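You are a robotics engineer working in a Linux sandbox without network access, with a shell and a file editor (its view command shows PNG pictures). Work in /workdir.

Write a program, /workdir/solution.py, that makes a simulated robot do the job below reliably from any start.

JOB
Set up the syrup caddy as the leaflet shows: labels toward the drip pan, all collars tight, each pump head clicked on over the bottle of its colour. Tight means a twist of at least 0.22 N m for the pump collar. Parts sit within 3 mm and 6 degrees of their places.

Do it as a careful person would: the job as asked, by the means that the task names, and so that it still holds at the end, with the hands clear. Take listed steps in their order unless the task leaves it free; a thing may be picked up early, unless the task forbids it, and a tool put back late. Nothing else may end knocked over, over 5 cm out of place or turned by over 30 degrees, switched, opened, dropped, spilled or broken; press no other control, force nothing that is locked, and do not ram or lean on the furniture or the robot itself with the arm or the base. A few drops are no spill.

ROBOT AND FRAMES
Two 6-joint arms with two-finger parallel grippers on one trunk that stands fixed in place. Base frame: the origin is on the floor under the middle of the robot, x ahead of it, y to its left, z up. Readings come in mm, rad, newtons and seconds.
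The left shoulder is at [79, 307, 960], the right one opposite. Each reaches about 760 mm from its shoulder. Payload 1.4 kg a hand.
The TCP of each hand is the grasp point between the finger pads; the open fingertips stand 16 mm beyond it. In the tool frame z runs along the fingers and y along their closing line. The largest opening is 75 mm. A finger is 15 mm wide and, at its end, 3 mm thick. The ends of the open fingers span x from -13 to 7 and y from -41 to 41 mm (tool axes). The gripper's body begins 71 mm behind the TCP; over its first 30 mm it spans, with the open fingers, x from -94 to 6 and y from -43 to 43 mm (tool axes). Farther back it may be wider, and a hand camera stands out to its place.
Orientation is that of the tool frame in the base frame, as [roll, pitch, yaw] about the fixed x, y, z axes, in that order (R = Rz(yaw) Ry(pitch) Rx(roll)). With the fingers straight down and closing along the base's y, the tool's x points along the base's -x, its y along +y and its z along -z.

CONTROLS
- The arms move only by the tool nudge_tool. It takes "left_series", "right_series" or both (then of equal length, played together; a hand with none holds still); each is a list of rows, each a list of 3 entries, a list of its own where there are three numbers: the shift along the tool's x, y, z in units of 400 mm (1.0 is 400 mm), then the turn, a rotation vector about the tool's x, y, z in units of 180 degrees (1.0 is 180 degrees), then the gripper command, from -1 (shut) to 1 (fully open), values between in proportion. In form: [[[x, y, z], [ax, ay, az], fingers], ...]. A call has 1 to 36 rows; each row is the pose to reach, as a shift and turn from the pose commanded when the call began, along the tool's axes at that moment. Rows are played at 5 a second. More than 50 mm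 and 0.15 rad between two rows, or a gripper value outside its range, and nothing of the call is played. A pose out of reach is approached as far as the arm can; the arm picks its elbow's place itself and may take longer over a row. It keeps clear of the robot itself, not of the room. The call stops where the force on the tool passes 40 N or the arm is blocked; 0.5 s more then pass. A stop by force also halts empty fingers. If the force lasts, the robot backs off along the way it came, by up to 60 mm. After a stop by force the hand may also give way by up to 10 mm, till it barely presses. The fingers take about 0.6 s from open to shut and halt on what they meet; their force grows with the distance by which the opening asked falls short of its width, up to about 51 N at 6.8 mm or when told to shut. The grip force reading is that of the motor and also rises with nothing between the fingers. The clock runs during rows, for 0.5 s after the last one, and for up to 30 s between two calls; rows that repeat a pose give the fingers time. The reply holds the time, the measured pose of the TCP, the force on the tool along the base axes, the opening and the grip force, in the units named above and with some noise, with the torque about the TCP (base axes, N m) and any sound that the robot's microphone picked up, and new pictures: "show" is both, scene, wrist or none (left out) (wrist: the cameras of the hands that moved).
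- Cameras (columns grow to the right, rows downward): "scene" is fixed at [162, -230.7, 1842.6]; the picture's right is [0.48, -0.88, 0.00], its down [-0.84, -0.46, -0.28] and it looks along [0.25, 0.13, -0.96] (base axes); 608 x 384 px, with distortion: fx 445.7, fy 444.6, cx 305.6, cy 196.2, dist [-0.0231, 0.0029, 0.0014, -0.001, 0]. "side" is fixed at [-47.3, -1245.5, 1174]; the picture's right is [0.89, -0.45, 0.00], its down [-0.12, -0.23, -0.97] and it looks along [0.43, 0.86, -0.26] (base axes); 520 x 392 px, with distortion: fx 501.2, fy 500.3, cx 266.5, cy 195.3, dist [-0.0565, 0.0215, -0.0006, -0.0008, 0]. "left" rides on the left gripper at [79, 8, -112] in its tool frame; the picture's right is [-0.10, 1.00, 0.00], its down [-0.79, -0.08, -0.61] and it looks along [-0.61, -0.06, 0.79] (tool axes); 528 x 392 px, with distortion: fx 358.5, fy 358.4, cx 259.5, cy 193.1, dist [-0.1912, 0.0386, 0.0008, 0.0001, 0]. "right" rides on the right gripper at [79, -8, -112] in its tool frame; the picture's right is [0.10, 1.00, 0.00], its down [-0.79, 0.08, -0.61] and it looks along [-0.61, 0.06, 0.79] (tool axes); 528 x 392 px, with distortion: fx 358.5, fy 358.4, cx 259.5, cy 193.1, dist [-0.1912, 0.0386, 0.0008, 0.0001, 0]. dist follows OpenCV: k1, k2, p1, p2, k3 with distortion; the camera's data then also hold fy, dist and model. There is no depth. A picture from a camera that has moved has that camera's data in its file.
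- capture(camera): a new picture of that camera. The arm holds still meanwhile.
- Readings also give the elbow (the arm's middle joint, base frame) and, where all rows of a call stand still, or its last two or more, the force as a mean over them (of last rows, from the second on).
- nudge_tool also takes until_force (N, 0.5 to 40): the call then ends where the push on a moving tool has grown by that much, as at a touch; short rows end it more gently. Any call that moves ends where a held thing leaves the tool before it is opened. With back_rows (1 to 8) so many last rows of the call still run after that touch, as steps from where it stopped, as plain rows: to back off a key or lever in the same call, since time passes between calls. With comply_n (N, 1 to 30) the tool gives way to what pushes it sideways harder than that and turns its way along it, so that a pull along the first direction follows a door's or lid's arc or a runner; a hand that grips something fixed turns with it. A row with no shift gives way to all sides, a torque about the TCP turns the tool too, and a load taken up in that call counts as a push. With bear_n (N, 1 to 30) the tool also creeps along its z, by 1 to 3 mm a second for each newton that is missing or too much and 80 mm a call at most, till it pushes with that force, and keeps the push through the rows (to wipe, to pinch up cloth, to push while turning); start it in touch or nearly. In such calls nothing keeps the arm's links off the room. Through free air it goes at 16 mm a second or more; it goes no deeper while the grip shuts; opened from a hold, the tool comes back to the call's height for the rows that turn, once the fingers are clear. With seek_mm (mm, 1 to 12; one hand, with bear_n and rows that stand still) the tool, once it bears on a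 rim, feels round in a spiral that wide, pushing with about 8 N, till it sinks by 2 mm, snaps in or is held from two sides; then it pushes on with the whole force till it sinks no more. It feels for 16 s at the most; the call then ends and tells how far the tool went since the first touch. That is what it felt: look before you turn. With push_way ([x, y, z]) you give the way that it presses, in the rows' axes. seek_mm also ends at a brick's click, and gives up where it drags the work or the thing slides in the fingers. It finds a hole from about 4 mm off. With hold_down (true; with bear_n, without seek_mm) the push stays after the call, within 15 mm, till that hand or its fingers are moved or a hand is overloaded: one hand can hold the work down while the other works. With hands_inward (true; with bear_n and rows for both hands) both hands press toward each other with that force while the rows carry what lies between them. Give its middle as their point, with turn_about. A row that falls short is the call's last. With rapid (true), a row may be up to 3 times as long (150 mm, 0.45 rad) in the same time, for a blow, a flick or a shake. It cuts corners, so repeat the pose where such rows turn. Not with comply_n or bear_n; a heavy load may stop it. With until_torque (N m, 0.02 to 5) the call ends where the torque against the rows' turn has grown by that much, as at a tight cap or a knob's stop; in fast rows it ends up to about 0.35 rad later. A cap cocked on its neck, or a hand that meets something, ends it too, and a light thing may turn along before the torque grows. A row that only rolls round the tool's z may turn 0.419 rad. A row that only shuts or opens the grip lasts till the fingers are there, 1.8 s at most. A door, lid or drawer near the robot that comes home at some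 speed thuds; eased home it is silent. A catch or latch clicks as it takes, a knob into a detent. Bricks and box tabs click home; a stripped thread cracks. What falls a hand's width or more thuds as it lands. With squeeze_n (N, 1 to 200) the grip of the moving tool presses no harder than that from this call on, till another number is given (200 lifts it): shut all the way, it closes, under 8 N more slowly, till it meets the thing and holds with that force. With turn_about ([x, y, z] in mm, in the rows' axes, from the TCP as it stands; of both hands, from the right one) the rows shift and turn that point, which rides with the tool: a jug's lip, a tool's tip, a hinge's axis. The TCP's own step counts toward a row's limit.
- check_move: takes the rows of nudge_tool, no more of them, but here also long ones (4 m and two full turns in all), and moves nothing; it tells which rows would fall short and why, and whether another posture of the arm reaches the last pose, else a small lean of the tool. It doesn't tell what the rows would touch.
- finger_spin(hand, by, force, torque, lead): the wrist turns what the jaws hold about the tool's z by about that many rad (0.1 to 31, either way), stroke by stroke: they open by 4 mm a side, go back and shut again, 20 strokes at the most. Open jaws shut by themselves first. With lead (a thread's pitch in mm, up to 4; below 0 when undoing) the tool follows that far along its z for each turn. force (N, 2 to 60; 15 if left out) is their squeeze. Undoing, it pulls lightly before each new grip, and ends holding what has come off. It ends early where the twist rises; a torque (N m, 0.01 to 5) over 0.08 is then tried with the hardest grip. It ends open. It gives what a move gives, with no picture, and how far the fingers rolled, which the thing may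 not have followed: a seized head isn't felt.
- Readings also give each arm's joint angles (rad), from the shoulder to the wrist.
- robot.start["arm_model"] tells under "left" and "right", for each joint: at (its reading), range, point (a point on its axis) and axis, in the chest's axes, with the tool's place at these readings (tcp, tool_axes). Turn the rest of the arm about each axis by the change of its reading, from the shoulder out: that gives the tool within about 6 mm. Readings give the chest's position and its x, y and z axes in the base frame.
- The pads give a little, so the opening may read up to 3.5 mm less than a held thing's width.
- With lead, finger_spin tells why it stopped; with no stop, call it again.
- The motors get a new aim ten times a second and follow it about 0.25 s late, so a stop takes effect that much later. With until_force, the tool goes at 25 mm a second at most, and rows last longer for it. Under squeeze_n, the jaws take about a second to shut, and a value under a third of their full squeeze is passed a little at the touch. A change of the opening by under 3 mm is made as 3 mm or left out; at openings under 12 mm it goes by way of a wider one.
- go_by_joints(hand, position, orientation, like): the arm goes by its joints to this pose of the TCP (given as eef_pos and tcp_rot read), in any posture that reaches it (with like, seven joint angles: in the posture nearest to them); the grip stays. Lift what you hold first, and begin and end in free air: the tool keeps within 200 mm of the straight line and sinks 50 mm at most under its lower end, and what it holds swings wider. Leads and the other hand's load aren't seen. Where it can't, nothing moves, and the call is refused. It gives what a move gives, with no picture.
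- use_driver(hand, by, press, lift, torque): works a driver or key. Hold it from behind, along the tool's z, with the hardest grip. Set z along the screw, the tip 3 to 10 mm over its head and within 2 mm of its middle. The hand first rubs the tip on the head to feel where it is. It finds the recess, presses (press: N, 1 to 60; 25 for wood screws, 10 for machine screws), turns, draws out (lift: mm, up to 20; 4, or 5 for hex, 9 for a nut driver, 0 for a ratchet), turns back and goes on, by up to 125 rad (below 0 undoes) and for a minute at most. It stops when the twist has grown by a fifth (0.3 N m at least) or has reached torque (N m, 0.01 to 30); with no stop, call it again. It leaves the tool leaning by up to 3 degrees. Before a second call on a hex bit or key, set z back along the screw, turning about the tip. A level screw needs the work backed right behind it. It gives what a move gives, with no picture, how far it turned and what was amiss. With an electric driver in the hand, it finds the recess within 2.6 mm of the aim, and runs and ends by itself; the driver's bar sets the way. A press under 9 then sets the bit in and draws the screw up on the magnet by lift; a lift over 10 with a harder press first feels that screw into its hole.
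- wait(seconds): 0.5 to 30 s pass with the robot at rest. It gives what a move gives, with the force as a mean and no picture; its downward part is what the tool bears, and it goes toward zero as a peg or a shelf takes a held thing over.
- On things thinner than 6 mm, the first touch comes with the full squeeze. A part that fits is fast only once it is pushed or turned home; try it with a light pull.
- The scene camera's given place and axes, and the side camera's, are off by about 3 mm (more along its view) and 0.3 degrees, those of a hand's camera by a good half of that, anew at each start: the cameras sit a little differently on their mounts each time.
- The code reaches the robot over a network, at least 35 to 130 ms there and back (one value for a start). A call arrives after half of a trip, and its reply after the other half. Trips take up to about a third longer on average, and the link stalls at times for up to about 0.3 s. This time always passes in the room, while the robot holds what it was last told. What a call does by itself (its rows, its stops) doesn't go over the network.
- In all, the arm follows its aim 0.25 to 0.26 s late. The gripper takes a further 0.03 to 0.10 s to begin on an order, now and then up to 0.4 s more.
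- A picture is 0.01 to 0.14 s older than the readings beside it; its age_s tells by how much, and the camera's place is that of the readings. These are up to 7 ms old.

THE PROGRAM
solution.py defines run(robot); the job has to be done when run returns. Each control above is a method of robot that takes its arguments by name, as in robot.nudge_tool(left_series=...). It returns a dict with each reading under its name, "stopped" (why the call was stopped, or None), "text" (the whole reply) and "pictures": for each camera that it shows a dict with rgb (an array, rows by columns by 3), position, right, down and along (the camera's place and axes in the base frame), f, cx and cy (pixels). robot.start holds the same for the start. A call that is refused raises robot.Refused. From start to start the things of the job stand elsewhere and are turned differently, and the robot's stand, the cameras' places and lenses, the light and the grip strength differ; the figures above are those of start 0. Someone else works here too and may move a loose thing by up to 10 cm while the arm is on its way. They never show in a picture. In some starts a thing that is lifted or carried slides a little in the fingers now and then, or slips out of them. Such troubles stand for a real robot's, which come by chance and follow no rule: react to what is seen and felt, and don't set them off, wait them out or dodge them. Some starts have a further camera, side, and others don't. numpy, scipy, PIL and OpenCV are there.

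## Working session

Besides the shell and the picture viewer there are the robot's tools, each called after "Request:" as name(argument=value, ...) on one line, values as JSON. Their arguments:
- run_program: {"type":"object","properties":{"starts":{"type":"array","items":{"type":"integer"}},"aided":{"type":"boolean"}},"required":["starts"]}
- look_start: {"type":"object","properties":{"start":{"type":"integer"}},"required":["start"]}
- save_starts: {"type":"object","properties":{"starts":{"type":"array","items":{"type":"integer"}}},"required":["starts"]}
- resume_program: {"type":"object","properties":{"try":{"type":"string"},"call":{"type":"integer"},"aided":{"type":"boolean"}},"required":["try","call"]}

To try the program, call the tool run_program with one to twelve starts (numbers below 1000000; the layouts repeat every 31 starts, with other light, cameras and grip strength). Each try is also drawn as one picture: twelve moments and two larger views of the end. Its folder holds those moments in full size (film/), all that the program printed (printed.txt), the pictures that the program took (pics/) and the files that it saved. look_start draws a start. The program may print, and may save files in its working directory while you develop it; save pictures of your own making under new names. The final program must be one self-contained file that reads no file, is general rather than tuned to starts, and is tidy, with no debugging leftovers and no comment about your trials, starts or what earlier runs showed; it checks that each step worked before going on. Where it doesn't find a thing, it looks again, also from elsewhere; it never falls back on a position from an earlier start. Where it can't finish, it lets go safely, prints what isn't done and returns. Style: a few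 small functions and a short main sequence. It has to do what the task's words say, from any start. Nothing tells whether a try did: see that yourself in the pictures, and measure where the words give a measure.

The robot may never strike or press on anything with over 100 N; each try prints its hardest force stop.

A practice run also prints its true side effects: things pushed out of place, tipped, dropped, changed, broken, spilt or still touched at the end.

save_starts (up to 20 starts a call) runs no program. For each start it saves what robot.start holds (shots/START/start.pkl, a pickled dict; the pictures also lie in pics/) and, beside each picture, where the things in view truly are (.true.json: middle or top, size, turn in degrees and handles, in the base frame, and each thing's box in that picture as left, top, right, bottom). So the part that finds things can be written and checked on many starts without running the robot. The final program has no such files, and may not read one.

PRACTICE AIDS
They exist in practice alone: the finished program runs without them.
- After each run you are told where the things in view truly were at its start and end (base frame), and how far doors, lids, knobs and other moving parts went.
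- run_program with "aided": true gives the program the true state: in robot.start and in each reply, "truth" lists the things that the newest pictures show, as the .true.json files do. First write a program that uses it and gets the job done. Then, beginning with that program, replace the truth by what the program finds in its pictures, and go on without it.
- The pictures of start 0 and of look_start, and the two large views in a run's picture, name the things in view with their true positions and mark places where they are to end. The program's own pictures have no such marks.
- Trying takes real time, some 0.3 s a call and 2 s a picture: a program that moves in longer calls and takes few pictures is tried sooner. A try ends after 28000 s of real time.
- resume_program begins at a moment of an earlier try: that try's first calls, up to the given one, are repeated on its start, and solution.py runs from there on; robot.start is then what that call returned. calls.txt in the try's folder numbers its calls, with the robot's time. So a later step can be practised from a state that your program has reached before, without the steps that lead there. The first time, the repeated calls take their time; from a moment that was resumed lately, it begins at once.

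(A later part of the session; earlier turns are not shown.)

```bash
cd /workdir && cat dbg.py dbg_run.py e_bar.py e_drop.py
```

```text
import pickle,os,time,traceback
def tpose(t):
    T=flat(*t['centre'][:2],t['foot_top_z'][0],np.radians(t['yaw']))
    return T@flat(0,14.5,0) if 'head' in t['name'] else T
KINDS={'syrup caddy':'caddy','steel drip pan':'pan','syrup bottle':'bottle','syrup pump':'pump','pump collar':'collar','pump head':'head','rack':'rack'}
def kind_of(t):
    for k,v in KINDS.items():
        if t['name'].endswith(k): return v,(t['name'].split()[0] if v in('bottle','head') else None)
    return None,None
def overlay(pic,things,k=1):
    im=cv2.resize(np.ascontiguousarray(pic.data['rgb'][...,::-1]),None,fx=k,fy=k,interpolation=cv2.INTER_CUBIC)
    im[cv2.resize(pic.clear,None,fx=k,fy=k,interpolation=cv2.INTER_NEAREST)==0]//=2
    back=inv(pic.camera.pose())
    for t in things:
        uv=pic.trace(t.shape,back@t.pose(),around(pic,t,things),3)[0]
        for u,v in uv: cv2.circle(im,(int((u+.5)*k),int((v+.5)*k)),0,(0,255,0),-1)
        if len(uv) and t.agreement is not None: cv2.putText(im,'%.2f'%t.agreement,tuple(int(a) for a in uv.mean(0)*k),0,.4,(0,255,255),1)
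    return im
class Spy:
    """wraps the robot: logs every call"""
    def __init__(s,robot):
        s.r=robot;s.start=robot.start;s.Refused=robot.Refused;s.n=0;s.truth=robot.start.get('truth',[]);s.clock=0
    def __getattr__(s,name):
        def call(**kw):
            r=getattr(s.r,name)(**kw);s.n+=1
            if r.get('truth'): s.truth=r['truth']
            s.clock=r.get('clock',s.clock)
            extra=[l for l in r.get('text','').split('\n') if l and name!='check_move' and not l.startswith(('clock','left_','right_','chest','left joints','right joints','taken','stopped','stops so far'))][:3]
            if r.get('stopped') or extra: say('!!',name,'torque' if 'torque grew' in str(r.get('stopped')) else (r.get('stopped'),extra))
            if 'left_eef_pos' in r: s.reply=r
            s.text=r.get('text');return r
        return call
SPY=[None];T0=time.time()
def say(*a):
    with np.printoptions(precision=1,suppress=True,linewidth=200):
        line=' '.join('%.2f'%v if isinstance(v,(float,np.floating)) else str(v) for v in a)
    with open('say.txt','a') as f: f.write('[%d %.0fs] '%(SPY[0].n,SPY[0].clock)+line+'\n' if SPY[0] else line+'\n')
def true_of(t):
    c=[x for x in SPY[0].truth if kind_of(x)==(t.kind,t.colour) and 'size' in x]
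    if not c or t.lost: return None
    m=carry(t.pose()@t.shape.rest,np.array([0,-14.5*(t.kind=='head'),{'pump':67}.get(t.kind,SHAPES[t.kind].middle[2])]));x=min(c,key=lambda x:norm(x['centre']-m))
    return x,m
def brief(t):
    if t.lost: return t.name+' LOST'
    r=true_of(t);q='%s q=%s'%(t.name+('<%s>'%t.form if t.toppled else ''),'-' if t.agreement is None else '%.2f'%t.agreement)
    if r is None: return q
    x,m=r;T=t.pose();dy='' if t.kind in('pump','collar') else ' dyaw %.1f'%((np.degrees(yaw_of(T))-x['yaw']+45)%90-45 if t.kind!='head' else np.degrees(wrap(yaw_of(T)-np.radians(x['yaw']))))
    return q+' true%s z%d yaw%d tilt%s e-t%s%s'%(np.array(x['centre'],int),x['foot_top_z'][0],x['yaw'],x['tilt'],(m-x['centre']).round(1),dy)
def snapshot(c,camera,arm=None):
    return dict(side=arm and arm.side,opening=arm and arm.opening,tool=arm and arm.pose(),cam=camera.pose(),mount=camera.local(),table=camera.table,low=c.low.copy(),high=c.high.copy(),
      things=[(t.form,t.colour,t.pose(),bool(arm) and t is arm.held,t.agreement,(lambda G:G@c.belief.P@G.T)(t.relative(camera)[1])) for t in c.things])
def state(arm):
    r=SPY[0].reply;s=arm.side
    with np.printoptions(precision=1,suppress=True): return 'tip%s lag%s F%s M%s w%.1f'%(carry(arm.pose(),TIP),carry(arm.command,TIP)-carry(arm.reading,TIP),r[s+'_ft_force'],r[s+'_moment'],arm.opening)

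CELL=[None];AIM=[None];FIT=[None];LAST=[None]
def hook(name,before=None,after=None,owner=None):
    f=getattr(owner,name) if owner else globals()[name]
    def g(*a,**k):
        if before: before(*a,**k)
        r=f(*a,**k)
        if after: after(r,*a,**k)
        return r
    g.__name__=name
    if owner: setattr(owner,name,g)
    else: globals()[name]=g
def rel():
    f=FIT[0];return (untwist(inv(f.seat())@f.thing.pose())*[1,1,1,57.3,57.3,57.3]).round(1)
def flush():
    if LAST[0]:
        n,pic,arm,pre=LAST[0];LAST[0]=None;c=CELL[0]
        pickle.dump(dict(pre=pre,post=snapshot(c,pic.camera,arm),data=pic.data,truth=SPY[0].truth),open('o/%04d.pkl'%n,'wb'))
        cv2.imwrite('o/%04d.jpg'%n,overlay(pic,c.things,2),[1,85])
def took(pic,arm):
    c=CELL[0];LAST[0]=SPY[0].n,pic,arm,snapshot(c,pic.camera,arm)
def looked(r,c,arm):
    flush();t=arm.held or AIM[0]
    if t: say('  look',brief(t),'| caddy',c.caddy.agreement,*(['rel',rel()] if FIT[0] and arm.held else []),*([t.faces] if t.kind=='bottle' else []))
def listing(*a):
    flush()
    for t in CELL[0].parts: say('    ',brief(t),*([t.faces] if t.kind=='bottle' else []))
class Pk(pickle.Pickler):
    def persistent_id(s,o): return 'spy' if isinstance(o,Spy) else o.__name__ if isinstance(o,type) and globals().get(o.__name__) is o else None
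class Unpk(pickle.Unpickler):
    def persistent_load(s,k): return SPY[0] if k=='spy' else globals()[k]
def dump(c):
    with open('o/%04d.cell'%SPY[0].n,'wb') as f: Pk(f).dump(c)
def install_hooks():
    hook('__init__',None,lambda r,c,robot:CELL.__setitem__(0,c),Cell)
    hook('picture',None,took,Arm);hook('overview',None,lambda pic,c:took(pic,None),Cell);hook('look',None,looked,Cell)
    hook('send',lambda *a,**k:flush(),None,Arm)
    hook('find',None,lambda r,pic,form,g,*a:say('  find',form,g[0].colour,[(round(float(s),2),*T[:2,3].astype(int).tolist()) for s,_,T in sorted(r,key=lambda v:-v[0])[:2]],'was',None if g[0].lost else g[0].pose()[:2,3],g[0].agreement) if SPY[0].clock>15 or form!='lying bottle' and max([v[0] for v in r]+[0])<1.1 else 0)
    hook('calibrate',lambda c,a:listing() if a.s>0 else 0,lambda r,c,a:say('cal',a.side,c.belief.x[a.zero]*1000,[round(float(t.agreement),2) for t in c.things if t.agreement is not None]))
    hook('survey',None,lambda r,c:(listing(),say('bounds',c.low,c.high,c.sides)))
    hook('attempt',lambda c,name,*a:(say('==',name,'real %d cpu %d'%(time.time()-T0,time.process_time())),dump(c)))
    hook('reach_for',lambda c,arm,t,*a:(AIM.__setitem__(0,t),FIT.__setitem__(0,None)),lambda r,c,arm,t,target,o:say('  reached miss',arm.miss(target())))
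    hook('pick',lambda c,t,m:say('pick',t.name,m.arm.side,'tilt',round(np.degrees(tilt_of(m.start@GRASPS[t.form][m.grip]))),'cost',m.cost,'to',m.end[:3,3].round()),lambda r,c,t,m:say('  picked w',m.arm.opening))
    hook('set_down',lambda *a:FIT.__setitem__(0,None))
    hook('__init__',lambda f,*a:FIT.__setitem__(0,f),None,Fitting);hook('stand_up',lambda c,b:b.toppled and say('stand up',b.name,b.form));hook('refit',lambda c,h,T:say('refit',brief(h)))
    hook('carry_out',None,lambda r,f:say('  fitted',rel(),state(f.arm)),Fitting)
    hook('line_up',None,lambda r,f,*a:say('  lined',rel()),Fitting)
    hook('height',None,lambda r,f:say('   h',rel()),Fitting)
    hook('bear',None,lambda r,a,T,f:say('  bear',f,rel(),state(a)),Arm)
    hook('follow',None,lambda r,a,path,forces=0,**k:say('   f',np.array(forces) if np.ndim(forces)==1 else '',rel() if FIT[0] and a.held else '',state(a)) if np.ndim(forces)==1 else say('   tw',state(a)) if len(path)==1 and a.grip==-1 and not a.held else 0,Arm)
    hook('drag',lambda c,g:say('drag',(g-c.caddy.pose())[:2,3]),lambda r,c,g:say('  dragged, off',(g-c.caddy.pose())[:2,3],'over',float(overreach(c,c.caddy.pose()))))
    hook('strokes',None,lambda r,*a:say('strokes',r[0].side,np.degrees([r[1],r[2][0],r[2][-1]])))
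    hook('front_face',None,lambda r,c,b:say('front',r,b.faces,'label yaw',np.degrees(yaw_of(b.pose()@quarter(r))),brief(b)))
    hook('__init__',lambda e,*a:'torque grew' in str(a) or say('XX',*a),None,Failed)
real_run=run
def run(robot):
    os.makedirs('o',exist_ok=True);SPY[0]=Spy(robot);install_hooks()
    try:
        if 'RESUME' in globals():
            c=CELL[0]=Unpk(open(RESUME[0],'rb')).load();SPY[0].reply=robot.start
            for name,st in STEPS[RESUME[1]]:
                if not attempt(c,name,free_hands,find_lost,st): break
            attempt(c,'retire',free_hands,Cell.retire)
        else: real_run(SPY[0])
        SPY[0].capture(camera='scene');listing()
    except Exception: say(traceback.format_exc());raise

S=int(os.getcwd().split('start')[-1]) if 'start' in os.getcwd() else 0
INJ=[]
def inject(c,arm,t,*a):
    if t.kind=='pan' and not INJ and S not in (56,43):
        d=11*(-1)**S;INJ.append(d);t.guess=t.guess@flat(d);say('INJECT',d)
hook('reach_for',inject)
G0=[None]
hook('match_ends',lambda pic,p,*a:G0.__setitem__(0,p.guess),lambda r,pic,p,*a:say('  ends',round((inv(G0[0])@p.guess)[0,3]/11)))
hook('leave_here',lambda c,a:say('LEAVE',a.held.name,a.held.pose()[:3,3]),lambda r,c,a:say('  left'))
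if S in (58,59,61):
    del STEPS[3:]
    real_places=resting_places;DONE=[]
    def spoil(f,*a):
        if f.thing.kind not in DONE:
            DONE.append(f.thing.kind);globals()['resting_places']=lambda *a:[];raise Failed('injected')
    hook('line_up',None,spoil,Fitting)
    hook('leave_here',None,lambda *a:globals().__setitem__('resting_places',real_places))
else: del STEPS[1:]

def drop(cell,thing,h,rng,log):
    hold=cheapest(picks_of(cell,thing))
    if not hold: return say('no pick',thing.name)
    arm=hold.arm
    best=None
    for spots in free_spots(cell,thing):
        for spot in spots[:12]:
            c,P=stance(arm,thing,GRASPS[thing.kind][hold.grip],shifted(spot,UP*h),20,cell.obstacles(thing),60)
            room=cell.room(spot[None,:3,3]+UP*7,[(t.shape,t.pose()) for t in cell.things if t is not thing]+[(SHAPES['collar'],flat(*p,TABLE)) for p in log])
            if P is not None and (best is None or c-room/15<best[0]): best=c-room/15,P
    if not best: return say('no spot',thing.name)
    pick(cell,thing,Move(0,arm,hold.grip,hold.pose,None,False))
    T=best[1]@inv(thing.local());a=rng.uniform(0,6.28);d=np.array([np.cos(a),np.sin(a),0])
    A,B=shifted(T,-25*d),shifted(T,25*d)
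    if min(arm.slack(A),arm.slack(B))<0.05: A=B=T
    cell.travel(arm,A)
    at=thing.pose()[:3,3]
    arm.grip=min((arm.opening+5)/37.5-1,1);arm.held=None
    arm.send([arm.command@inv(A)@X for X in (shifted(A,(B-A)[:3,3]/2),B,B)])
    thing.lose();arm.robot.wait(seconds=1.5)
    rise(cell,arm)
    before=list(cell.truth)
    pic=cell.overview()
    mine=[x for x in SPY[0].truth if kind_of(x)==(thing.kind,thing.colour) and 'size' in x]
    new=[x for x in mine if all(norm(np.subtract(x['centre'],y['centre']))>5 for y in before if y['name']==x['name'] and 'centre' in y)]
    cell.truth=list(SPY[0].truth)
    if not new: return say('DROP',thing.name,h,'not seen')
    x=new[0];log.append(x['centre'][:2])
    say('DROP',thing.name,'h',h,'from',at.round(),'to',x['centre'],'tilt',x['tilt'],'yaw',x['yaw'],'z',x['foot_top_z'])
    def save(pic,arm,tag):
        pickle.dump(dict(post=snapshot(cell,pic.camera,arm),data=pic.data,truth=x,kind=thing.kind,colour=thing.colour),open('d/%04d_%s_%s.pkl'%(SPY[0].n,thing.kind,tag),'wb'))
    save(pic,None,'scene')
    for dist in (340,230):
        try:
            pic=look_at(cell,np.r_[x['centre'][:2],TABLE+10],dist);save(pic,cell.active,str(dist))
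        except Failed as e: say('XX',e)
def run(robot):
    os.makedirs('d',exist_ok=True);SPY[0]=Spy(robot);cell=Cell(SPY[0]);n=int(os.getcwd().split('start')[-1]);rng=np.random.default_rng(n)
    try:
        survey(cell);cell.overview();cell.truth=list(SPY[0].truth);log=[]
        H=[25,60,100,150]
        plan=[(t,H[(n+k)%4]) for k,t in enumerate(cell.heads+cell.collars)]+[(cell.pumps[0],130),(cell.pumps[1],130),(cell.pan,[60,100][n%2])]
        for thing,h in plan:
            try: drop(cell,thing,h,rng,log)
            except (Failed,robot.Refused) as e:
                say('XX',thing.name,e);free_hands(cell)
    except Exception: say(traceback.format_exc());raise
```

```bash
cd /workdir && cp old/solution_045.py solution.py && cat src/80_steps.py
```

```text
# ---------------------------------------------------------------- picking up and setting down

SQUEEZE = {"pan": 30, "bottle": 40, "pump": 30, "collar": 30, "head": 200}


def confirm(cell, thing, expected):
    """Makes sure that the last picture showed a thing about where it was expected."""
    if thing.agreement is None or thing.missing:
        if thing.parent:
            cell.belief.loosen(thing.slot, spread(3, 3, 0.02, 0.05))
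            look_at(cell, carry(thing.pose(), thing.shape.middle), 300)
        if thing.missing or not thing.parent:
            (thing.base if thing.base.missing else thing).lose()
        raise Failed(f"the {thing.name} does not show where it was")
    off = untwist(inv(expected) @ thing.pose())
    if norm(off[:3]) > 12 or abs(off[5]) > 0.3:
        raise Failed(f"the {thing.name} has moved")


def reach_for(cell, arm, thing, target, opening):
    """Brings the open hand to the pose that target() gives, looking twice at the thing on the way."""
    expected = thing.pose()
    cell.travel(arm, backed_off(target(), 55), opening)
    cell.look(arm)
    confirm(cell, thing, expected)
    arm.glide([backed_off(target(), 24)], 14)
    cell.look(arm)
    confirm(cell, thing, expected)
    arm.settle(backed_off(target(), 24), within=3)
    arm.glide([target()], 9)
    if arm.miss(target())[2] < -7:
        arm.glide([backed_off(target(), 55)], 14)
        thing.caution *= 5
        raise Failed(f"the hand meets something on its way to the {thing.name}")
    arm.settle(target(), within=1.5, tries=2)


def gripped(arm, thing):
    return -7.5 < arm.opening - GRIP_WIDTH[thing.kind] < 3


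def take_hold(arm, thing, turn):
    """Lets a gripped part ride on the hand: the pads have centred it and set it upright between them."""
    T = inv(arm.pose()) @ thing.pose() @ turn
    axis = unit(T[:3, 2] * [1, 0, 1])
    T[:3, :3] = rot(np.cross(T[:3, 2], axis)) @ T[:3, :3]
    if thing.kind in ("pan", "bottle"):
        T = T @ flat(yaw=np.pi / 4 - (np.arctan2(T[1, 0], T[1, 1]) + np.pi / 4) % (np.pi / 2))
    T[1, 3] = 0
    thing.note_seat()
    thing.put(T, spread(1.2, 1.2, 0.015, 0.03), arm)
    arm.held, thing.form = thing, thing.kind


def grip(cell, thing, arm, grasp, start):
    """Grips a part; start is that one of its like-looking poses to which the grasp belongs."""
    turn, opening = inv(thing.pose()) @ start, GRIP_WIDTH[thing.kind] + max(finger_room(thing), 5)
    reach_for(cell, arm, thing, lambda: thing.pose() @ turn @ grasp, opening)
    arm.fingers(0, squeeze_n=SQUEEZE[thing.kind])
    if not gripped(arm, thing):
        raise Failed(f"the fingers missed the {thing.name}")
    take_hold(arm, thing, turn)


def pick(cell, thing, move):
    rise = lift_of(thing)
    grip(cell, thing, move.arm, GRASPS[thing.form][move.grip], move.start)
    move.arm.glide([shifted(move.arm.pose(), UP * rise)], 12)


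def look_holding(cell, arm):
    if not gripped(arm, arm.held):
        raise Failed(f"the {arm.held.name} has left the fingers")
    cell.look(arm)


def check_caddy(cell):
    """Makes sure that the last picture showed the caddy, or something on it, where it was."""
    measured = [t for t in cell.things if t.base is cell.caddy and t.agreement is not None]
    if measured and all(t.missing for t in measured):
        cell.caddy.lose()
        raise Failed("the caddy has moved")


def open_and_withdraw(arm, opening):
    arm.relax()
    arm.held = None
    arm.fingers(opening)
    arm.glide([backed_off(arm.pose(), 55)], 14)


def let_go(cell, arm, parent, T, doubt, room):
    """Opens the fingers by room, draws back and checks that the part is at the pose T on its parent."""
    thing = arm.held
    thing.put(T, doubt, parent)
    open_and_withdraw(arm, arm.opening + room)
    expected = thing.pose()
    cell.look(arm)
    confirm(cell, thing, expected)


def set_down(cell, arm, spot):
    thing = arm.held
    cell.travel(arm, shifted(spot @ inv(thing.local()), UP * 20))
    look_holding(cell, arm)
    T = spot @ inv(thing.local())
    arm.glide([shifted(T, UP * 6)], 8)
    arm.follow(arm.line([shifted(T, UP * -2)], 3), -1.5 * UP)
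    thing.form = max(FORMS[thing.kind], key=lambda form: SHAPES[form].rest[2, :3] @ spot[2, :3])
    P = thing.pose() @ inv(SHAPES[thing.form].rest)
    let_go(cell, arm, None, flat(*P[:2, 3], TABLE, yaw_of(P)), spread(2 + 2 * thing.toppled, 0.3, 0.002, 0.04), 16)


def put_down(cell, arm, place):
    """Leaves the held part at a place on the table, or a pump in the rack."""
    if arm.held.kind == "pump" and place[2, 2] > 0.9:
        T = inv(cell.rack.pose()) @ place
        arm.held.seats.append((cell.rack, T))
        Fitting(cell, arm, lambda: cell.rack.pose() @ T).carry_out()
        let_go(cell, arm, cell.rack, T, spread(1.5, 1, 0.02, 0), 12)
    else:
        set_down(cell, arm, place)


def move_aside(cell, thing, move):
    """Carries out a move to a resting place; tells whether there was one."""
    if move:
        pick(cell, thing, move)
        put_down(cell, move.arm, move.end)
    return bool(move)


def with_room(cell, thing, plan, kept=()):
    """The move that plan() gives. If it gives none, the small parts that hinder one are first moved aside."""
    move = plan()
    if move:
        return move
    loose = [t for t in cell.things if t.parent is None and t not in (thing, cell.caddy, cell.rack, cell.pan)]
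    with supposing(dict.fromkeys(loose)):
        move = plan()
    for other in loose:
        if move and hinders(other, thing, move):
            move_aside(cell, other, stopover(cell, other, kept=[*kept, (SHAPES[thing.kind], move.end)]))
    return plan()


def stand_up(cell, thing):
    """Turns a part that has toppled, move by move, till it is upright."""
    for _ in range(5):
        if not thing.toppled or not move_aside(cell, thing, with_room(cell, thing, lambda: righting_move(cell, thing))):
            break
    if thing.toppled:
        raise Failed(f"there is no way to stand the {thing.name} up")


def fetch(cell, thing, goal):
    """Gets a part into a grip in which it can be put at goal(); gives the arm and the turn it will have there."""
    stand_up(cell, thing)
    for _ in range(4):
        move = with_room(cell, thing, lambda: next_move(cell, thing, goal()))
        if move and move.final:
            turn = inv(goal()) @ move.end
            pick(cell, thing, move)
            return move.arm, turn
        if not move_aside(cell, thing, move):
            break
    raise Failed(f"there is no way to reach the {thing.name} or its place")


# ---------------------------------------------------------------- fitting parts together

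RIMS = {"pan": [(7, 0)], "bottle": [(30, 0)], "pump": [(100, 0), (28, 72)], "collar": [(38, 0), (11, 15)],
        "head": [(12, 0)]}
PECKS = [(0, 0), (0, 0), (1.5, 0), (-1.5, 0), (0, 1.5), (0, -1.5)]
SEATED = {"pan": spread(0.7, 1, 0.005, 0.004), "bottle": spread(0.8, 0.7, 0.004, 0.03),
          "pump": spread(0.7, 1, 0.01, 0), "collar": spread(0.7, 1.5, 0.01, 0), "head": spread(0.5, 1, 0.01, 0.07)}


class Fitting:
    """A held part on its way into the seat whose pose seat() gives."""

    def __init__(self, cell, arm, seat):
        self.cell, self.arm, self.thing, self.seat = cell, arm, arm.held, seat

    def at(self, height, x=0.0, y=0.0):
        return self.seat() @ flat(x, y, height) @ inv(self.thing.local())

    def offset(self, lead=0):
        """Where the part's axis, at the height lead, is from the seat."""
        return carry(inv(self.seat()) @ self.thing.pose(), UP * lead)

    def height(self):
        return self.offset()[2]

    def line_up(self, target, lead=0):
        """Brings the part just over a rim, to target(gap), minding its axis at the height lead."""
        self.arm.glide([target(9)], 8)
        look_holding(self.cell, self.arm)
        check_caddy(self.cell)
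        point = carry(self.thing.local(), UP * lead)
        self.arm.settle(target(9), point, 1, 2)
        self.arm.glide([target(4)], 2.5)
        self.arm.settle(target(4), point, 0.7, 2)

    def passes(self, rim, T):
        """Whether the part sinks past a rim under a light push; a head then has to stand a firm one."""
        head = self.thing.kind == "head"
        for force in (5, 9) if head else (4,):
            if self.height() > rim - 4:
                self.arm.press(T, -force * UP)
        return self.height() < rim - 4 and (not head or self.push())

    def enter(self, rim, lead):
        """Gets the part past a rim that it meets at that height, trying round about if it lands on it."""
        drift = np.zeros(2)
        for peck in PECKS:
            x, y = peck - drift
            self.line_up(lambda gap: self.at(rim + gap, x, y), lead)
            self.arm.follow(self.arm.line([self.at(rim - 6, x, y)], 1.5))
            drift += (self.offset(lead)[:2] - peck) / 2
            if self.passes(rim, self.at(rim - 6, x, y)):
                return
            self.arm.relax()
        raise Failed(f"the {self.thing.name} does not go in")

    def sink(self):
        """Lowers the part to its seat; a bottle may get there early, having slid a little in the fingers."""
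        for rim, lead in RIMS[self.thing.kind]:
            self.enter(rim, lead)
        self.arm.follow(self.arm.line([self.at(-2)], 3))
        for force in (2, 5, 5):
            self.arm.press(self.at(-2), -force * UP)
            if self.height() < 2.5:
                return
        if self.thing.kind != "bottle" or self.height() > 10:
            raise Failed(f"the {self.thing.name} does not go all the way down")

    def dip(self):
        """Dips the pan's front edge into the recess; once its end walls hold it, slides it forward and lays it flat."""
        turn = flat(yaw=np.pi * (self.seat()[:3, 1] @ self.cell.caddy.pose()[:3, 1] < 0))
        axes = (self.seat() @ turn)[:3, :3]

        def edge_at(x, y, z, roll=DIP):
            dipped = pose(rot([roll, 0, 0]), (x, y - 20, z)) @ flat(0, 20)
            return self.seat() @ turn @ dipped @ turn @ inv(self.thing.local())

        def slide(place, force):
            self.arm.follow(self.arm.line([edge_at(*place)], 2), axes @ force)

        for y in (3, 4.5, 2):
            self.line_up(lambda gap: edge_at(0, y, 7 + gap))
            for way in (0, 1, -1):
                slide((3 * way, y, 1), (2 * way, 0, -2))
            if self.height() < 5.5 and abs(self.offset()[0]) < 5:
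                slide((0, -1.5, 1), (0, -2.5, -2))
                slide((0, -1, -1, 0), (0, -1.5, -3))
                for sideways in ((0, 0), (2, 1), (-2, -1), (2, -1), (-2, 1)):
                    self.arm.press(self.at(-1.5), axes @ (*sideways, -3))
                    if self.height() < 1.5:
                        return
            self.arm.relax()
        raise Failed("the pan does not go into its recess")

    def push(self):
        """Pushes a head till it snaps on, as long as it is on its stem; tells whether it is."""
        self.arm.heard, on_stem = "", True
        with suppress(Stopped):
            for force in (14, 22, 30, 30):
                if on_stem and "snap" not in self.arm.heard:
                    self.arm.bear(self.at(0), force)
                    on_stem = -12 < self.height() < 5.5
            self.arm.resume()
        self.thing.clicked = "snap" in self.arm.heard
        if self.height() < -12:
            raise Failed(f"the {self.thing.name} has slid off its stem")
        return on_stem or self.thing.clicked

    def carry_out(self):
        """Takes the part to its seat and fits it; draws it out again if it does not go in."""
        kind, seat = self.thing.kind, self.seat()
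        self.cell.travel(self.arm, self.at(WAY_IN[kind] + 4))
        try:
            if kind == "head":
                self.enter(*RIMS[kind][0])
            elif kind == "pan":
                self.dip()
            else:
                self.sink()
        except Failed:
            self.arm.relax()
            self.arm.glide([shifted(self.arm.pose(), UP * (seat[2, 3] + WAY_IN[kind] - self.thing.pose()[2, 3]))], 8)
            raise


def sits(thing, parent, T):
    """Whether a part is at the pose T on its parent, or at one that looks the same."""
    if thing.parent is not parent:
        return False
    off, turns, leeway = inv(T) @ thing.local(), TURNS[thing.kind], 3.5 if thing.kind == "head" else 5
    return norm(off[:3, 3]) < 3 and abs(wrap(yaw_of(off) * turns)) / turns < leeway * DEG


def install(cell, thing, parent, T):
    """Puts a part into its seat, which has the pose T on the parent."""
    if sits(thing, parent, T):
        return
    arm, turn = fetch(cell, thing, lambda: parent.pose() @ T)
    thing.seats.append((parent, T @ turn))
    Fitting(cell, arm, lambda: parent.pose() @ T @ turn).carry_out()
    let_go(cell, arm, parent, T @ turn, SEATED[thing.kind], 5 if thing is cell.pan else 12)
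    if not sits(thing, parent, T):
        raise Failed(f"the {thing.name} does not sit right")


def view_pan(cell):
    """Measures the pan afresh, from so far that its ends show."""
    pan = cell.pan
    pan.put(pan.local(), spread(4, 2, 0.02, 0.02) if pan.parent else spread(6, 6, 0.06, 0.04), pan.parent)
    picture = look_at(cell, pan.pose()[:3, 3], 300)
    if not pan.parent:
        fit_aslant(picture, pan, cell.things)
    confirm(cell, pan, pan.pose())
    match_ends(picture, pan, cell.things, 4)


def refit(cell, head, T):
    """Takes a new grip on a head that sits on its stem, turns it to the pose T and pushes it home."""
    pump, hold = head.parent, cheapest(puts_of(cell, head, head.pose()))
    if not hold:
        raise Failed(f"there is no way to reach the {head.name}")
    grip(cell, head, hold.arm, GRASPS["head"][hold.grip], hold.pose)
    fitting = Fitting(cell, hold.arm, lambda: pump.pose() @ T)
    hold.arm.follow(hold.arm.line([fitting.at(fitting.height())], 4))
    if not head.clicked:
        fitting.push()
    let_go(cell, hold.arm, pump, T, SEATED["head"], 12)


def view_faces(cell, bottle, faces):
    """Has a hand look at one of these faces of a bottle; tells whether a hand could."""
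    T, views = bottle.pose(), []
    for cost, arm, view in viewpoints(cell, carry(T, UP * 65), 260, cell.arms):
        back = inv(view @ arm.camera.guess)
        for k in faces:
            hidden = any(shape.hides(carry(inv(P) @ T @ quarter(k), LABEL), inv(back @ P)[:3, 3]).mean() > 0.3
                         for shape, P in cell.obstacles(bottle))
            if facing(back @ T @ quarter(k)) > 0.35 and not hidden:
                views.append((cost - 4 * facing(back @ T @ quarter(k)), arm, view))
    if views:
        cell.travel(*cheapest(views)[1:], 75)
        cell.look(cell.active)
    return bool(views)


def front_face(cell, bottle):
    """The face that bears a bottle's label; the hands look round the bottle, or move it, till that is clear."""
    stand_up(cell, bottle)
    for attempt in range(6):
        faces = label_candidates(bottle)
        if len(faces) == 1:
            return faces[0]
        if attempt == 3 or not view_faces(cell, bottle, faces):
            move_aside(cell, bottle, stopover(cell, bottle))
    raise Failed(f"the label of the {bottle.name} is not to be seen")


# ---------------------------------------------------------------- screwing a collar on

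PITCH, MOST_TURN = 2.0, 26
TIGHT = 0.45  # N m as read: the 0.22 that is asked for, and room for the joints' friction


def strokes(cell, collar):
    """The arm, its lean and the longest run of headings (falling) through which it can turn a collar."""
    place, obstacles, runs = collar.pose()[:3, 3] + UP * TIP_HEIGHT["collar"], cell.obstacles(collar), []
    yaws = np.arange(180, -181, -10) * DEG
    for arm in cell.arms:
        for tilt in (15, 10, 20, 25, 30, 35, 40):
            poses = [by_tip(place, yaw, tilt * DEG) for yaw in yaws]
            good = np.array([arm.slack(T) > 0.2 and arm.slack(backed_off(T, 55)) > 0.03 for T in poses])
            good &= clearance(obstacles, poses, hand_balls(48)) > 2
            for span in np.split(np.arange(len(yaws)), np.flatnonzero(np.diff(good)) + 1):
                if good[span[0]] and len(span) > 3:
                    runs.append((abs(tilt - 15) / 4 - len(span) - (arm is cell.active), arm, tilt * DEG, yaws[span]))
    if not runs:
        raise Failed("there is no room to turn the collar")
    return cheapest(runs)[1:]


class Screwing:
    """A hand that turns a collar, stroke by stroke."""

    def __init__(self, cell, collar):
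        self.collar = collar
        self.arm, self.tilt, yaws = strokes(cell, collar)
        self.first, self.middle, self.last = yaws[0], yaws[len(yaws) // 2], yaws[-1]

    def at(self, yaw):
        return by_tip(self.collar.pose()[:3, 3] + UP * TIP_HEIGHT["collar"], yaw, self.tilt)

    def arc(self, a, b):
        return [self.at(yaw) for yaw in np.linspace(a, b, int(abs(a - b) / 0.125) + 2)[1:]]

    def swing_back(self, yaw):
        self.arm.fingers(48)
        self.arm.follow(self.arc(yaw, self.first))
        self.arm.settle(self.at(self.first), within=2, tries=1)

    def end_stroke(self):
        """Notes how far the collar has gone down its thread, and swings back for the next stroke."""
        turned = (self.first - yaw_of(self.arm.pose()) + 0.3) % (2 * np.pi) - 0.3
        self.collar.guess = shifted(self.collar.guess, -UP * turned * PITCH / (2 * np.pi))
        self.swing_back(self.first - turned)

    def run_down(self):
        """A stroke with a light grip; tells whether the collar has met its seat."""
        self.arm.fingers(0, squeeze_n=14)
        if not gripped(self.arm, self.collar):
            raise Failed("the fingers missed the collar")
        try:
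            self.arm.follow(self.arc(self.first, self.last), until_torque=0.15)
        except Stopped:
            return True
        return False

    def wrench(self):
        """A short stroke with the hardest grip; tells whether it has reached the full twist."""
        self.arm.fingers(0, squeeze_n=200)
        for yaw in np.arange(self.first, max(self.last, self.first - 60 * DEG), -6 * DEG)[1:]:
            self.arm.follow([self.at(yaw)])
            if self.arm.moment[2] > TIGHT:
                return True
        return False


def tighten(cell, collar):
    """Runs a collar down its thread, then twists it tight."""
    hand = Screwing(cell, collar)
    reach_for(cell, hand.arm, collar, lambda: hand.at(hand.middle), 50)
    hand.swing_back(hand.middle)
    for _ in range(int(MOST_TURN / (hand.first - hand.last)) + 4):
        if hand.run_down():
            hand.end_stroke()
            if hand.wrench():
                break
        hand.end_stroke()
    else:
        raise Failed("the collar does not get tight")
    open_and_withdraw(hand.arm, 48)
    cell.belief.loosen(collar.slot, spread(0.5, 1.5, 0.01, 0))
    cell.belief.loosen(collar.parent.slot, spread(0.6, 0, 0.003, 0.04))
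    cell.look(hand.arm)


# ---------------------------------------------------------------- bringing the caddy within reach

CADDY_GRASPS = [by_tip((x, 28, 28), yaw * DEG, tilt * DEG) for x in (-39, 39) for yaw in (90, 270)
                for tilt in (25, 35, 45)]


def distance_out(place, arms):
    return min(np.hypot(place[0] - 60, place[1] - 300 * arm.s) for arm in arms)


def pan_puts(cell, T):
    """The ways to put the pan in if the caddy stood at the pose T."""
    with supposing({cell.caddy: T}):
        return puts_of(cell, cell.pan, T @ flat(*RECESS))


def overreach(cell, T):
    """By about how much the caddy at the pose T stands too far off for the hands to fit the next parts."""
    if cell.pan.parent is not cell.caddy:
        return 30 * max(min([hold.cost for hold in pan_puts(cell, T)] + [10]) - 2.5, 0)
    pockets = carry(T, np.array(list(POCKETS.values()), float))
    by_rack = [min(cell.arms, key=lambda arm: distance_out(cell.rack.pose()[:2, 3], [arm]))]
    return max(0, *(max(distance_out(p, cell.arms) - 465, distance_out(p, by_rack) - 560) for p in pockets))


def sweep(cell, goal):
    return [cell.caddy.pose()] + between(cell.caddy.pose(), goal, 20, 1)


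def in_the_way(cell, goal):
    """The loose things that the caddy would come near on its way to the goal."""
    backs, found = [inv(T) for T in sweep(cell, goal)], []
    for thing in cell.things:
        if thing.parent is None and thing is not cell.caddy:
            rim = carry(thing.pose(), thing.shape.footprint)
            gaps = cell.caddy.shape.distance(np.stack([carry(back, rim) for back in backs])).min(1)
            if gaps.min() < min(20, gaps[0] - 3):
                found.append(thing)
    return found


def near_place(cell, fixed):
    """The best place for the caddy: within easy reach, well on the table, and with little in the way."""
    T = cell.caddy.pose()
    best = 3 * overreach(cell, T), T
    for x, y in sorted(((x, y) for x in range(0, -261, -15) for y in range(-200, 201, 20)), key=norm):
        goal, cost = shifted(T, (x, y, 0)), 20 + 0.15 * np.hypot(x, y)
        corner = carry(goal, cell.caddy.shape.footprint).min(0)
        if cost < best[0] and goal[0, 3] > 330 and corner[0] > cell.low[0] + 20 and corner[1] > cell.sides[0] - 30:
            cost += sum(np.inf if t in fixed else 100 if t is cell.pan else 45 for t in in_the_way(cell, goal))
            if cost < best[0]:
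                best = cheapest([best, (cost + 3 * overreach(cell, shifted(goal, (8, 0, 0))), goal)])
    return best[1]


def caddy_hold(cell, goal):
    """The arm and the grasp with which the caddy can be taken all the way to the goal."""
    obstacles, options = cell.obstacles(*[t for t in cell.things if t.rests_on(cell.caddy)]), []
    for arm in cell.arms:
        for grasp in CADDY_GRASPS:
            path = [T @ grasp for T in sweep(cell, goal)]
            path += [backed_off(path[0], 55), backed_off(path[-1], 55)]
            gap = clearance(obstacles, path, hand_balls(46)).min()
            options.append((strain(arm, path) + 20 / max(gap, 1e-3) + abs(tilt_of(grasp) - 0.7), arm, grasp))
    cost, arm, grasp = cheapest(options)
    if cost > 20:
        raise Failed("no hand can get at the caddy")
    return arm, grasp


def haul(arm, caddy, shift):
    """Eases the gripped caddy's weight and pulls it along, the harder the more it trails."""
    end, way, pull = shifted(arm.pose(), shift), unit(shift), 5.0
    for _ in range(int(norm(shift) / 30) + 6):
        left = arm.miss(end) @ way
        if left < 8 or not gripped(arm, caddy):
            break
        aim = shifted(end, -way * max(left - 30, 0))
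        arm.follow(arm.line([aim], 6), 5 * UP + pull * way)
        pull = np.clip(pull + 0.1 * arm.miss(aim) @ way, 0, 14)


def drag(cell, goal):
    """Takes the caddy by a wall between two pockets and slides it to the goal."""
    caddy, (arm, grasp) = cell.caddy, caddy_hold(cell, goal)
    reach_for(cell, arm, caddy, lambda: caddy.pose() @ grasp, 46)
    arm.fingers(0, squeeze_n=200)
    if not gripped(arm, caddy):
        caddy.lose()
        raise Failed("the fingers missed the caddy")
    try:
        haul(arm, caddy, (goal[:3, 3] - caddy.pose()[:3, 3]) * [1, 1, 0])
    finally:
        arm.relax()
        T = flat(yaw=yaw_of(arm.pose()) - yaw_of(grasp))
        place = carry(arm.pose(), TIP) - carry(T @ grasp, TIP)
        caddy.put(shifted(T, [*place[:2], TABLE]), spread(5, 0.3, 0.002, 0.04))
    open_and_withdraw(arm, 46)
    expected = caddy.pose()
    cell.look(arm)
    confirm(cell, caddy, expected)
    look_at(cell, caddy.pose()[:3, 3], 340, [arm])


def clear_away(cell, thing, goal):
    """Moves a part off the caddy's way to the goal; tells whether there was room for it."""
    kept = [(cell.caddy.shape, T) for T in sweep(cell, goal)]
    puts = pan_puts(cell, goal) if thing is cell.pan else ()
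    return move_aside(cell, thing, with_room(cell, thing, lambda: stopover(cell, thing, puts, kept), kept))


def bring_near(cell):
    """Clears the way and slides the caddy to where the hands can work over it."""
    fixed = [cell.rack]
    for _ in range(10):
        goal = near_place(cell, fixed)
        if np.allclose(goal, cell.caddy.pose()):
            return
        blocking = in_the_way(cell, goal)
        if not blocking:
            drag(cell, goal)
        elif not clear_away(cell, blocking[0], goal):
            fixed.append(blocking[0])
```

```bash
cd /workdir && cat src/75_moves.py src/85_recover.py src/90_main.py
```

```text
# ---------------------------------------------------------------- choosing grips

Hold = namedtuple("Hold", "cost arm grip pose")
Move = namedtuple("Move", "cost arm grip start end final")


@contextmanager
def supposing(poses):
    """Plans as if some loose parts stood at other poses, or (None) were not there."""
    guesses = {thing: thing.guess for thing in poses}
    for thing, T in poses.items():
        thing.guess = None if T is None else T @ inv(thing.pose()) @ thing.guess
    yield
    for thing, guess in guesses.items():
        thing.guess = guess


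def holds(cell, thing, place, rise, room, like=None):
    """The ways to hold a part at a place, the cheapest first; like limits them to the grips of other holds."""
    obstacles, grasps, found = cell.obstacles(thing), GRASPS[thing.form], []
    everything = [(arm, grip) for arm in cell.arms for grip in range(len(grasps))]
    for arm, grip in everything if like is None else list({(hold.arm, hold.grip): 0 for hold in like})[:40]:
        cost, turned = stance(arm, thing, grasps[grip], place, rise, obstacles, GRIP_WIDTH[thing.kind] + room)
        if turned is not None:
            found.append(Hold(cost + awkwardness(turned, grasps[grip]), arm, grip, turned))
    return sorted(found, key=lambda hold: hold.cost)


def lift_of(thing):
    return WAY_IN[thing.kind] if thing.parent else 25


def finger_room(thing):
    """The room that the fingers want round a part; beside the pan in the caddy they have to edge their way in."""
    return -2 if thing.kind == "pan" and thing.parent else GRIP_ROOM[thing.kind]


def picks_of(cell, thing):
    return holds(cell, thing, thing.pose() @ thing.shape.rest, lift_of(thing), finger_room(thing))


def puts_of(cell, thing, goal):
    grasps = GRASPS[thing.kind]
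    puts = holds(cell, thing, goal, WAY_IN[thing.kind], 3 if thing is cell.pan else 8)
    if thing is cell.pan:
        dipped = goal @ pose(rot([DIP, 0, 0])) @ inv(goal)
        puts = [hold for hold in puts if hold.arm.slack(dipped @ hold.pose @ grasps[hold.grip]) > 0.15]
    excess = [tilt_of(grasps[hold.grip]) - MOST_TILT[thing.kind] * DEG for hold in puts]
    puts = [hold._replace(cost=hold.cost + (over > 0) * (4 + 20 * over)) for hold, over in zip(puts, excess)]
    return sorted(puts, key=lambda hold: hold.cost)


def pairs(picks, puts):
    return [Move(a.cost + b.cost, a.arm, a.grip, a.pose, b.pose, True)
            for a in picks for b in puts if (a.arm, a.grip) == (b.arm, b.grip)]


def free_spots(cell, thing, shape, kept=()):
    """For a few roomy places on the table, the poses in which a part can rest there, upright or as a toppled shape."""
    grid = np.array([[x, y, TABLE] for x in range(260, 541, 20) for y in np.arange(*cell.sides, 20)], float)
    alike = TURNS[thing.kind] if abs(shape.rest[2, 2]) > 0.9 else 1
    turns = [flat(yaw=yaw * DEG) for yaw in range(0, 360 // alike, 30)]
    points = np.stack([grid[:, None] + carry(T, shape.footprint) for T in turns], 1)
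    room = cell.room(points, [(t.shape, t.pose()) for t in cell.things if t is not thing])
    room[points[..., 1].max(-1) > cell.sides[1]] = 0
    if kept:
        room[cell.room(points, kept) < 23] = 0
    most = room.max(1)
    cost = np.abs(grid[:, 0] - 380) + 0.5 * np.abs(grid[:, 1]) - 4 * np.minimum(most, 60) + 100 * (most < 22)
    cost[most < 12] = np.inf
    for _ in range(14):
        k = cost.argmin()
        if cost[k] < np.inf:
            yield [shifted(T, grid[k]) @ shape.rest for T, gap in zip(turns, room[k]) if gap >= min(22, most[k] - 2)]
        cost[norm(grid - grid[k], axis=1) < 60] = np.inf


def stopover(cell, thing, puts=(), kept=()):
    """The cheapest move to a spot clear of the shapes in kept, with the cost of going on to one of the puts."""
    picks, moves = picks_of(cell, thing), []
    enough = sum(found[0].cost for found in (picks, puts) if found) + 4
    for spots in free_spots(cell, thing, thing.shape, kept):
        for spot in spots:
            onward = cheapest(pairs(holds(cell, thing, spot, 25, GRIP_ROOM[thing.kind], puts), puts))
            if onward or not puts:
                moves += [move._replace(cost=move.cost + 1 + (onward.cost if puts else 0), final=False)
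                          for move in pairs(picks, holds(cell, thing, spot, 25, 14, picks))]
        if moves and cheapest(moves).cost < enough:
            break
    return cheapest(moves)


def next_move(cell, thing, goal):
    """The move of a part to its goal, or to a spot on the way where the grip is changed."""
    picks, puts = picks_of(cell, thing), puts_of(cell, thing, goal)
    move = cheapest(pairs(picks, puts))
    if thing.kind != "pump" and picks and puts and (not move or move.cost > picks[0].cost + puts[0].cost + 3):
        move = cheapest(filter(None, (move, stopover(cell, thing, puts))))
    return move


def resting_places(cell, thing, form):
    """The poses in which a part can be left in a form, each with the height from which it is lowered."""
    if form != "pump":
        return [(spot, 25) for spots in free_spots(cell, thing, SHAPES[form]) for spot in spots]
    taken = [pump.local() for pump in cell.pumps if pump.parent is cell.rack]
    return [(cell.rack.pose() @ T, WAY_IN["pump"]) for T in RACK_HOLES if all(norm((T - P)[:3, 3]) > 20 for P in taken)]


def righting_move(cell, thing):
    """The move that turns a toppled part a quarter toward upright, or lays it so that this can be done."""
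    forms = [form for form in FORMS[thing.kind] if 0.5 < SHAPES[form].rest[2, 2] - thing.shape.rest[2, 2] < 1.5]
    puts = [hold for form in forms for place, rise in resting_places(cell, thing, form)
            for hold in holds(cell, thing, place, rise, 14)]
    puts.sort(key=lambda hold: hold.cost)
    return cheapest(pairs(picks_of(cell, thing), puts)) or puts and stopover(cell, thing, puts)


def hinders(other, thing, move):
    """Whether another part stands in the way of a move, or of the hand that makes it."""
    hand = [backed_off(T @ GRASPS[thing.form][move.grip], by) for T in (move.start, move.end) for by in (0, 55)]
    gap = SHAPES[thing.kind].distance(carry(inv(move.end) @ other.pose(), other.shape.footprint)).min()
    return gap < 23 or clearance([(other.shape, other.pose())], hand, hand_balls(60)).min() < 5


# ---------------------------------------------------------------- after a mishap

def leave_here(cell, arm):
    """Lowers the held part to what lies under it and lets go of it."""
    thing, path = arm.held, [shifted(arm.pose(), -UP * by) for by in range(0, 400, 2)]
    balls = np.vstack([hand_balls(arm.opening), load_balls(thing, thing.local())])
    arm.glide([path[np.argmax(clearance(cell.obstacles(thing), path, balls) < 2)]], 8)
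    thing.lose()
    open_and_withdraw(arm, arm.opening + 8)


def put_away(cell, arm):
    """Puts the held part down again, upright if its grip allows that, and a little high if the fingers need it."""
    thing, obstacles = arm.held, cell.obstacles(arm.held)
    for form in FORMS[thing.kind]:
        places = resting_places(cell, thing, form)
        for gap in (0, 4):
            best = cheapest(stance(arm, thing, inv(thing.local()), shifted(place, UP * gap), height, obstacles,
                                   arm.opening + 14) for place, height in places)
            if best and best[1] is not None:
                return put_down(cell, arm, best[1])
    leave_here(cell, arm)


def rise(cell, arm):
    """Draws a hand that is down among the parts back and up, as far as that is free."""
    start, balls = arm.pose(), hand_balls(arm.opening)
    path = [backed_off(start, by) for by in range(15, 151, 15)]
    free = (clearance(cell.obstacles(arm.held), path, balls) > 3) & [arm.slack(T) > 0.06 for T in path]
    reach = np.argmin(np.r_[free, False])
    if reach and start[2, 3] < TABLE + 220:
        arm.glide([path[reach - 1]], 20)


def free_hands(cell):
    """Gets the hands empty and clear of the parts after a step has failed."""
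    for arm in cell.arms:
        if arm.held and not gripped(arm, arm.held):
            arm.held.lose()
            arm.held = None
        if arm.grip == -1 and not arm.held:
            open_and_withdraw(arm, arm.opening + 12)
    if cell.active and len(cell.things) < len(cell.parts):
        rise(cell, cell.active)
    for arm in cell.arms:
        if arm.held:
            locate(cell, cell.caddy)
            locate(cell, cell.rack)
            put_away(cell, arm)


def find_lost(cell):
    for thing in cell.parts:
        locate(cell, thing)


# ---------------------------------------------------------------- the job

def put_pan(cell):
    if cell.pan.parent is not cell.caddy:
        if cell.pan.seats or cell.pan.last_place is not None:
            view_pan(cell)
        bring_near(cell)
    install(cell, cell.pan, cell.caddy, flat(*RECESS))
    view_pan(cell)
    if not sits(cell.pan, cell.caddy, flat(*RECESS)):
        raise Failed("the pan does not lie in its recess")


def put_bottle(cell, k):
    bottle = cell.bottles[k]
    front = front_face(cell, bottle)
    install(cell, bottle, cell.caddy, flat(*POCKETS[bottle.colour]) @ quarter(-front))
    if bottle.faces[front] < 0.3:
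        view_faces(cell, bottle, [front])
    if label_candidates(bottle) != [front]:
        raise Failed(f"the label of the {bottle.name} faces the wrong way")


def put_pump(cell, k):
    """The pumps are taken from the near end of the rack."""
    free = [pump for pump in cell.pumps if pump.parent not in cell.bottles[:k]]
    pump = min(free, key=lambda t: t.pose()[0, 3] if t.parent is cell.rack else -1)
    install(cell, pump, cell.bottles[k], flat(z=26))


def put_collar(cell, k):
    install(cell, cell.collars[k], cell.bottles[k], flat(z=122))


def tighten_collar(cell, k):
    if cell.collars[k].parent is not cell.bottles[k]:
        put_collar(cell, k)
    tighten(cell, cell.collars[k])


def put_head(cell, k):
    head, pump = cell.heads[k], next(pump for pump in cell.pumps if pump.parent is cell.bottles[k])
    T = flat(z=122, yaw=yaw_of(cell.caddy.pose()) - yaw_of(pump.pose()))
    if head.parent is not pump:
        install(cell, head, pump, T)
    if not (head.clicked and sits(head, pump, T)):
        refit(cell, head, T)
    if not (head.clicked and sits(head, pump, T)):
        raise Failed(f"the {head.name} does not click on straight")


def for_each_colour(name, step):
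    return [(name.format(colour), partial(step, k=k)) for k, colour in enumerate(POCKETS)]


STEPS = [("lay the drip pan in", put_pan),
         ("slide the caddy within reach", bring_near),
         *for_each_colour("stand the {} bottle in", put_bottle),
         *for_each_colour("put a pump into the {} bottle", put_pump),
         *for_each_colour("put a collar on the {} bottle", put_collar),
         *for_each_colour("tighten the {} bottle's collar", tighten_collar),
         *for_each_colour("click the {} head on", put_head)]


def attempt(cell, name, *actions):
    """Carries out a step, starting it afresh a few times if need be; tells whether it worked."""
    for _ in range(5):
        try:
            for action in actions:
                action(cell)
            return True
        except (Failed, cell.robot.Refused) as trouble:
            print(f"Trouble in the step '{name}': {trouble}")
    return False


def run(robot):
    cell = Cell(robot)
    going = attempt(cell, "find the parts", survey)
    for name, step in STEPS:
        going = going and attempt(cell, name, free_hands, find_lost, step)
        if not going:
            print("Not done:", name)
    if not attempt(cell, "draw the hands clear", free_hands, Cell.retire):
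        print("Not done: draw the hands clear")
```

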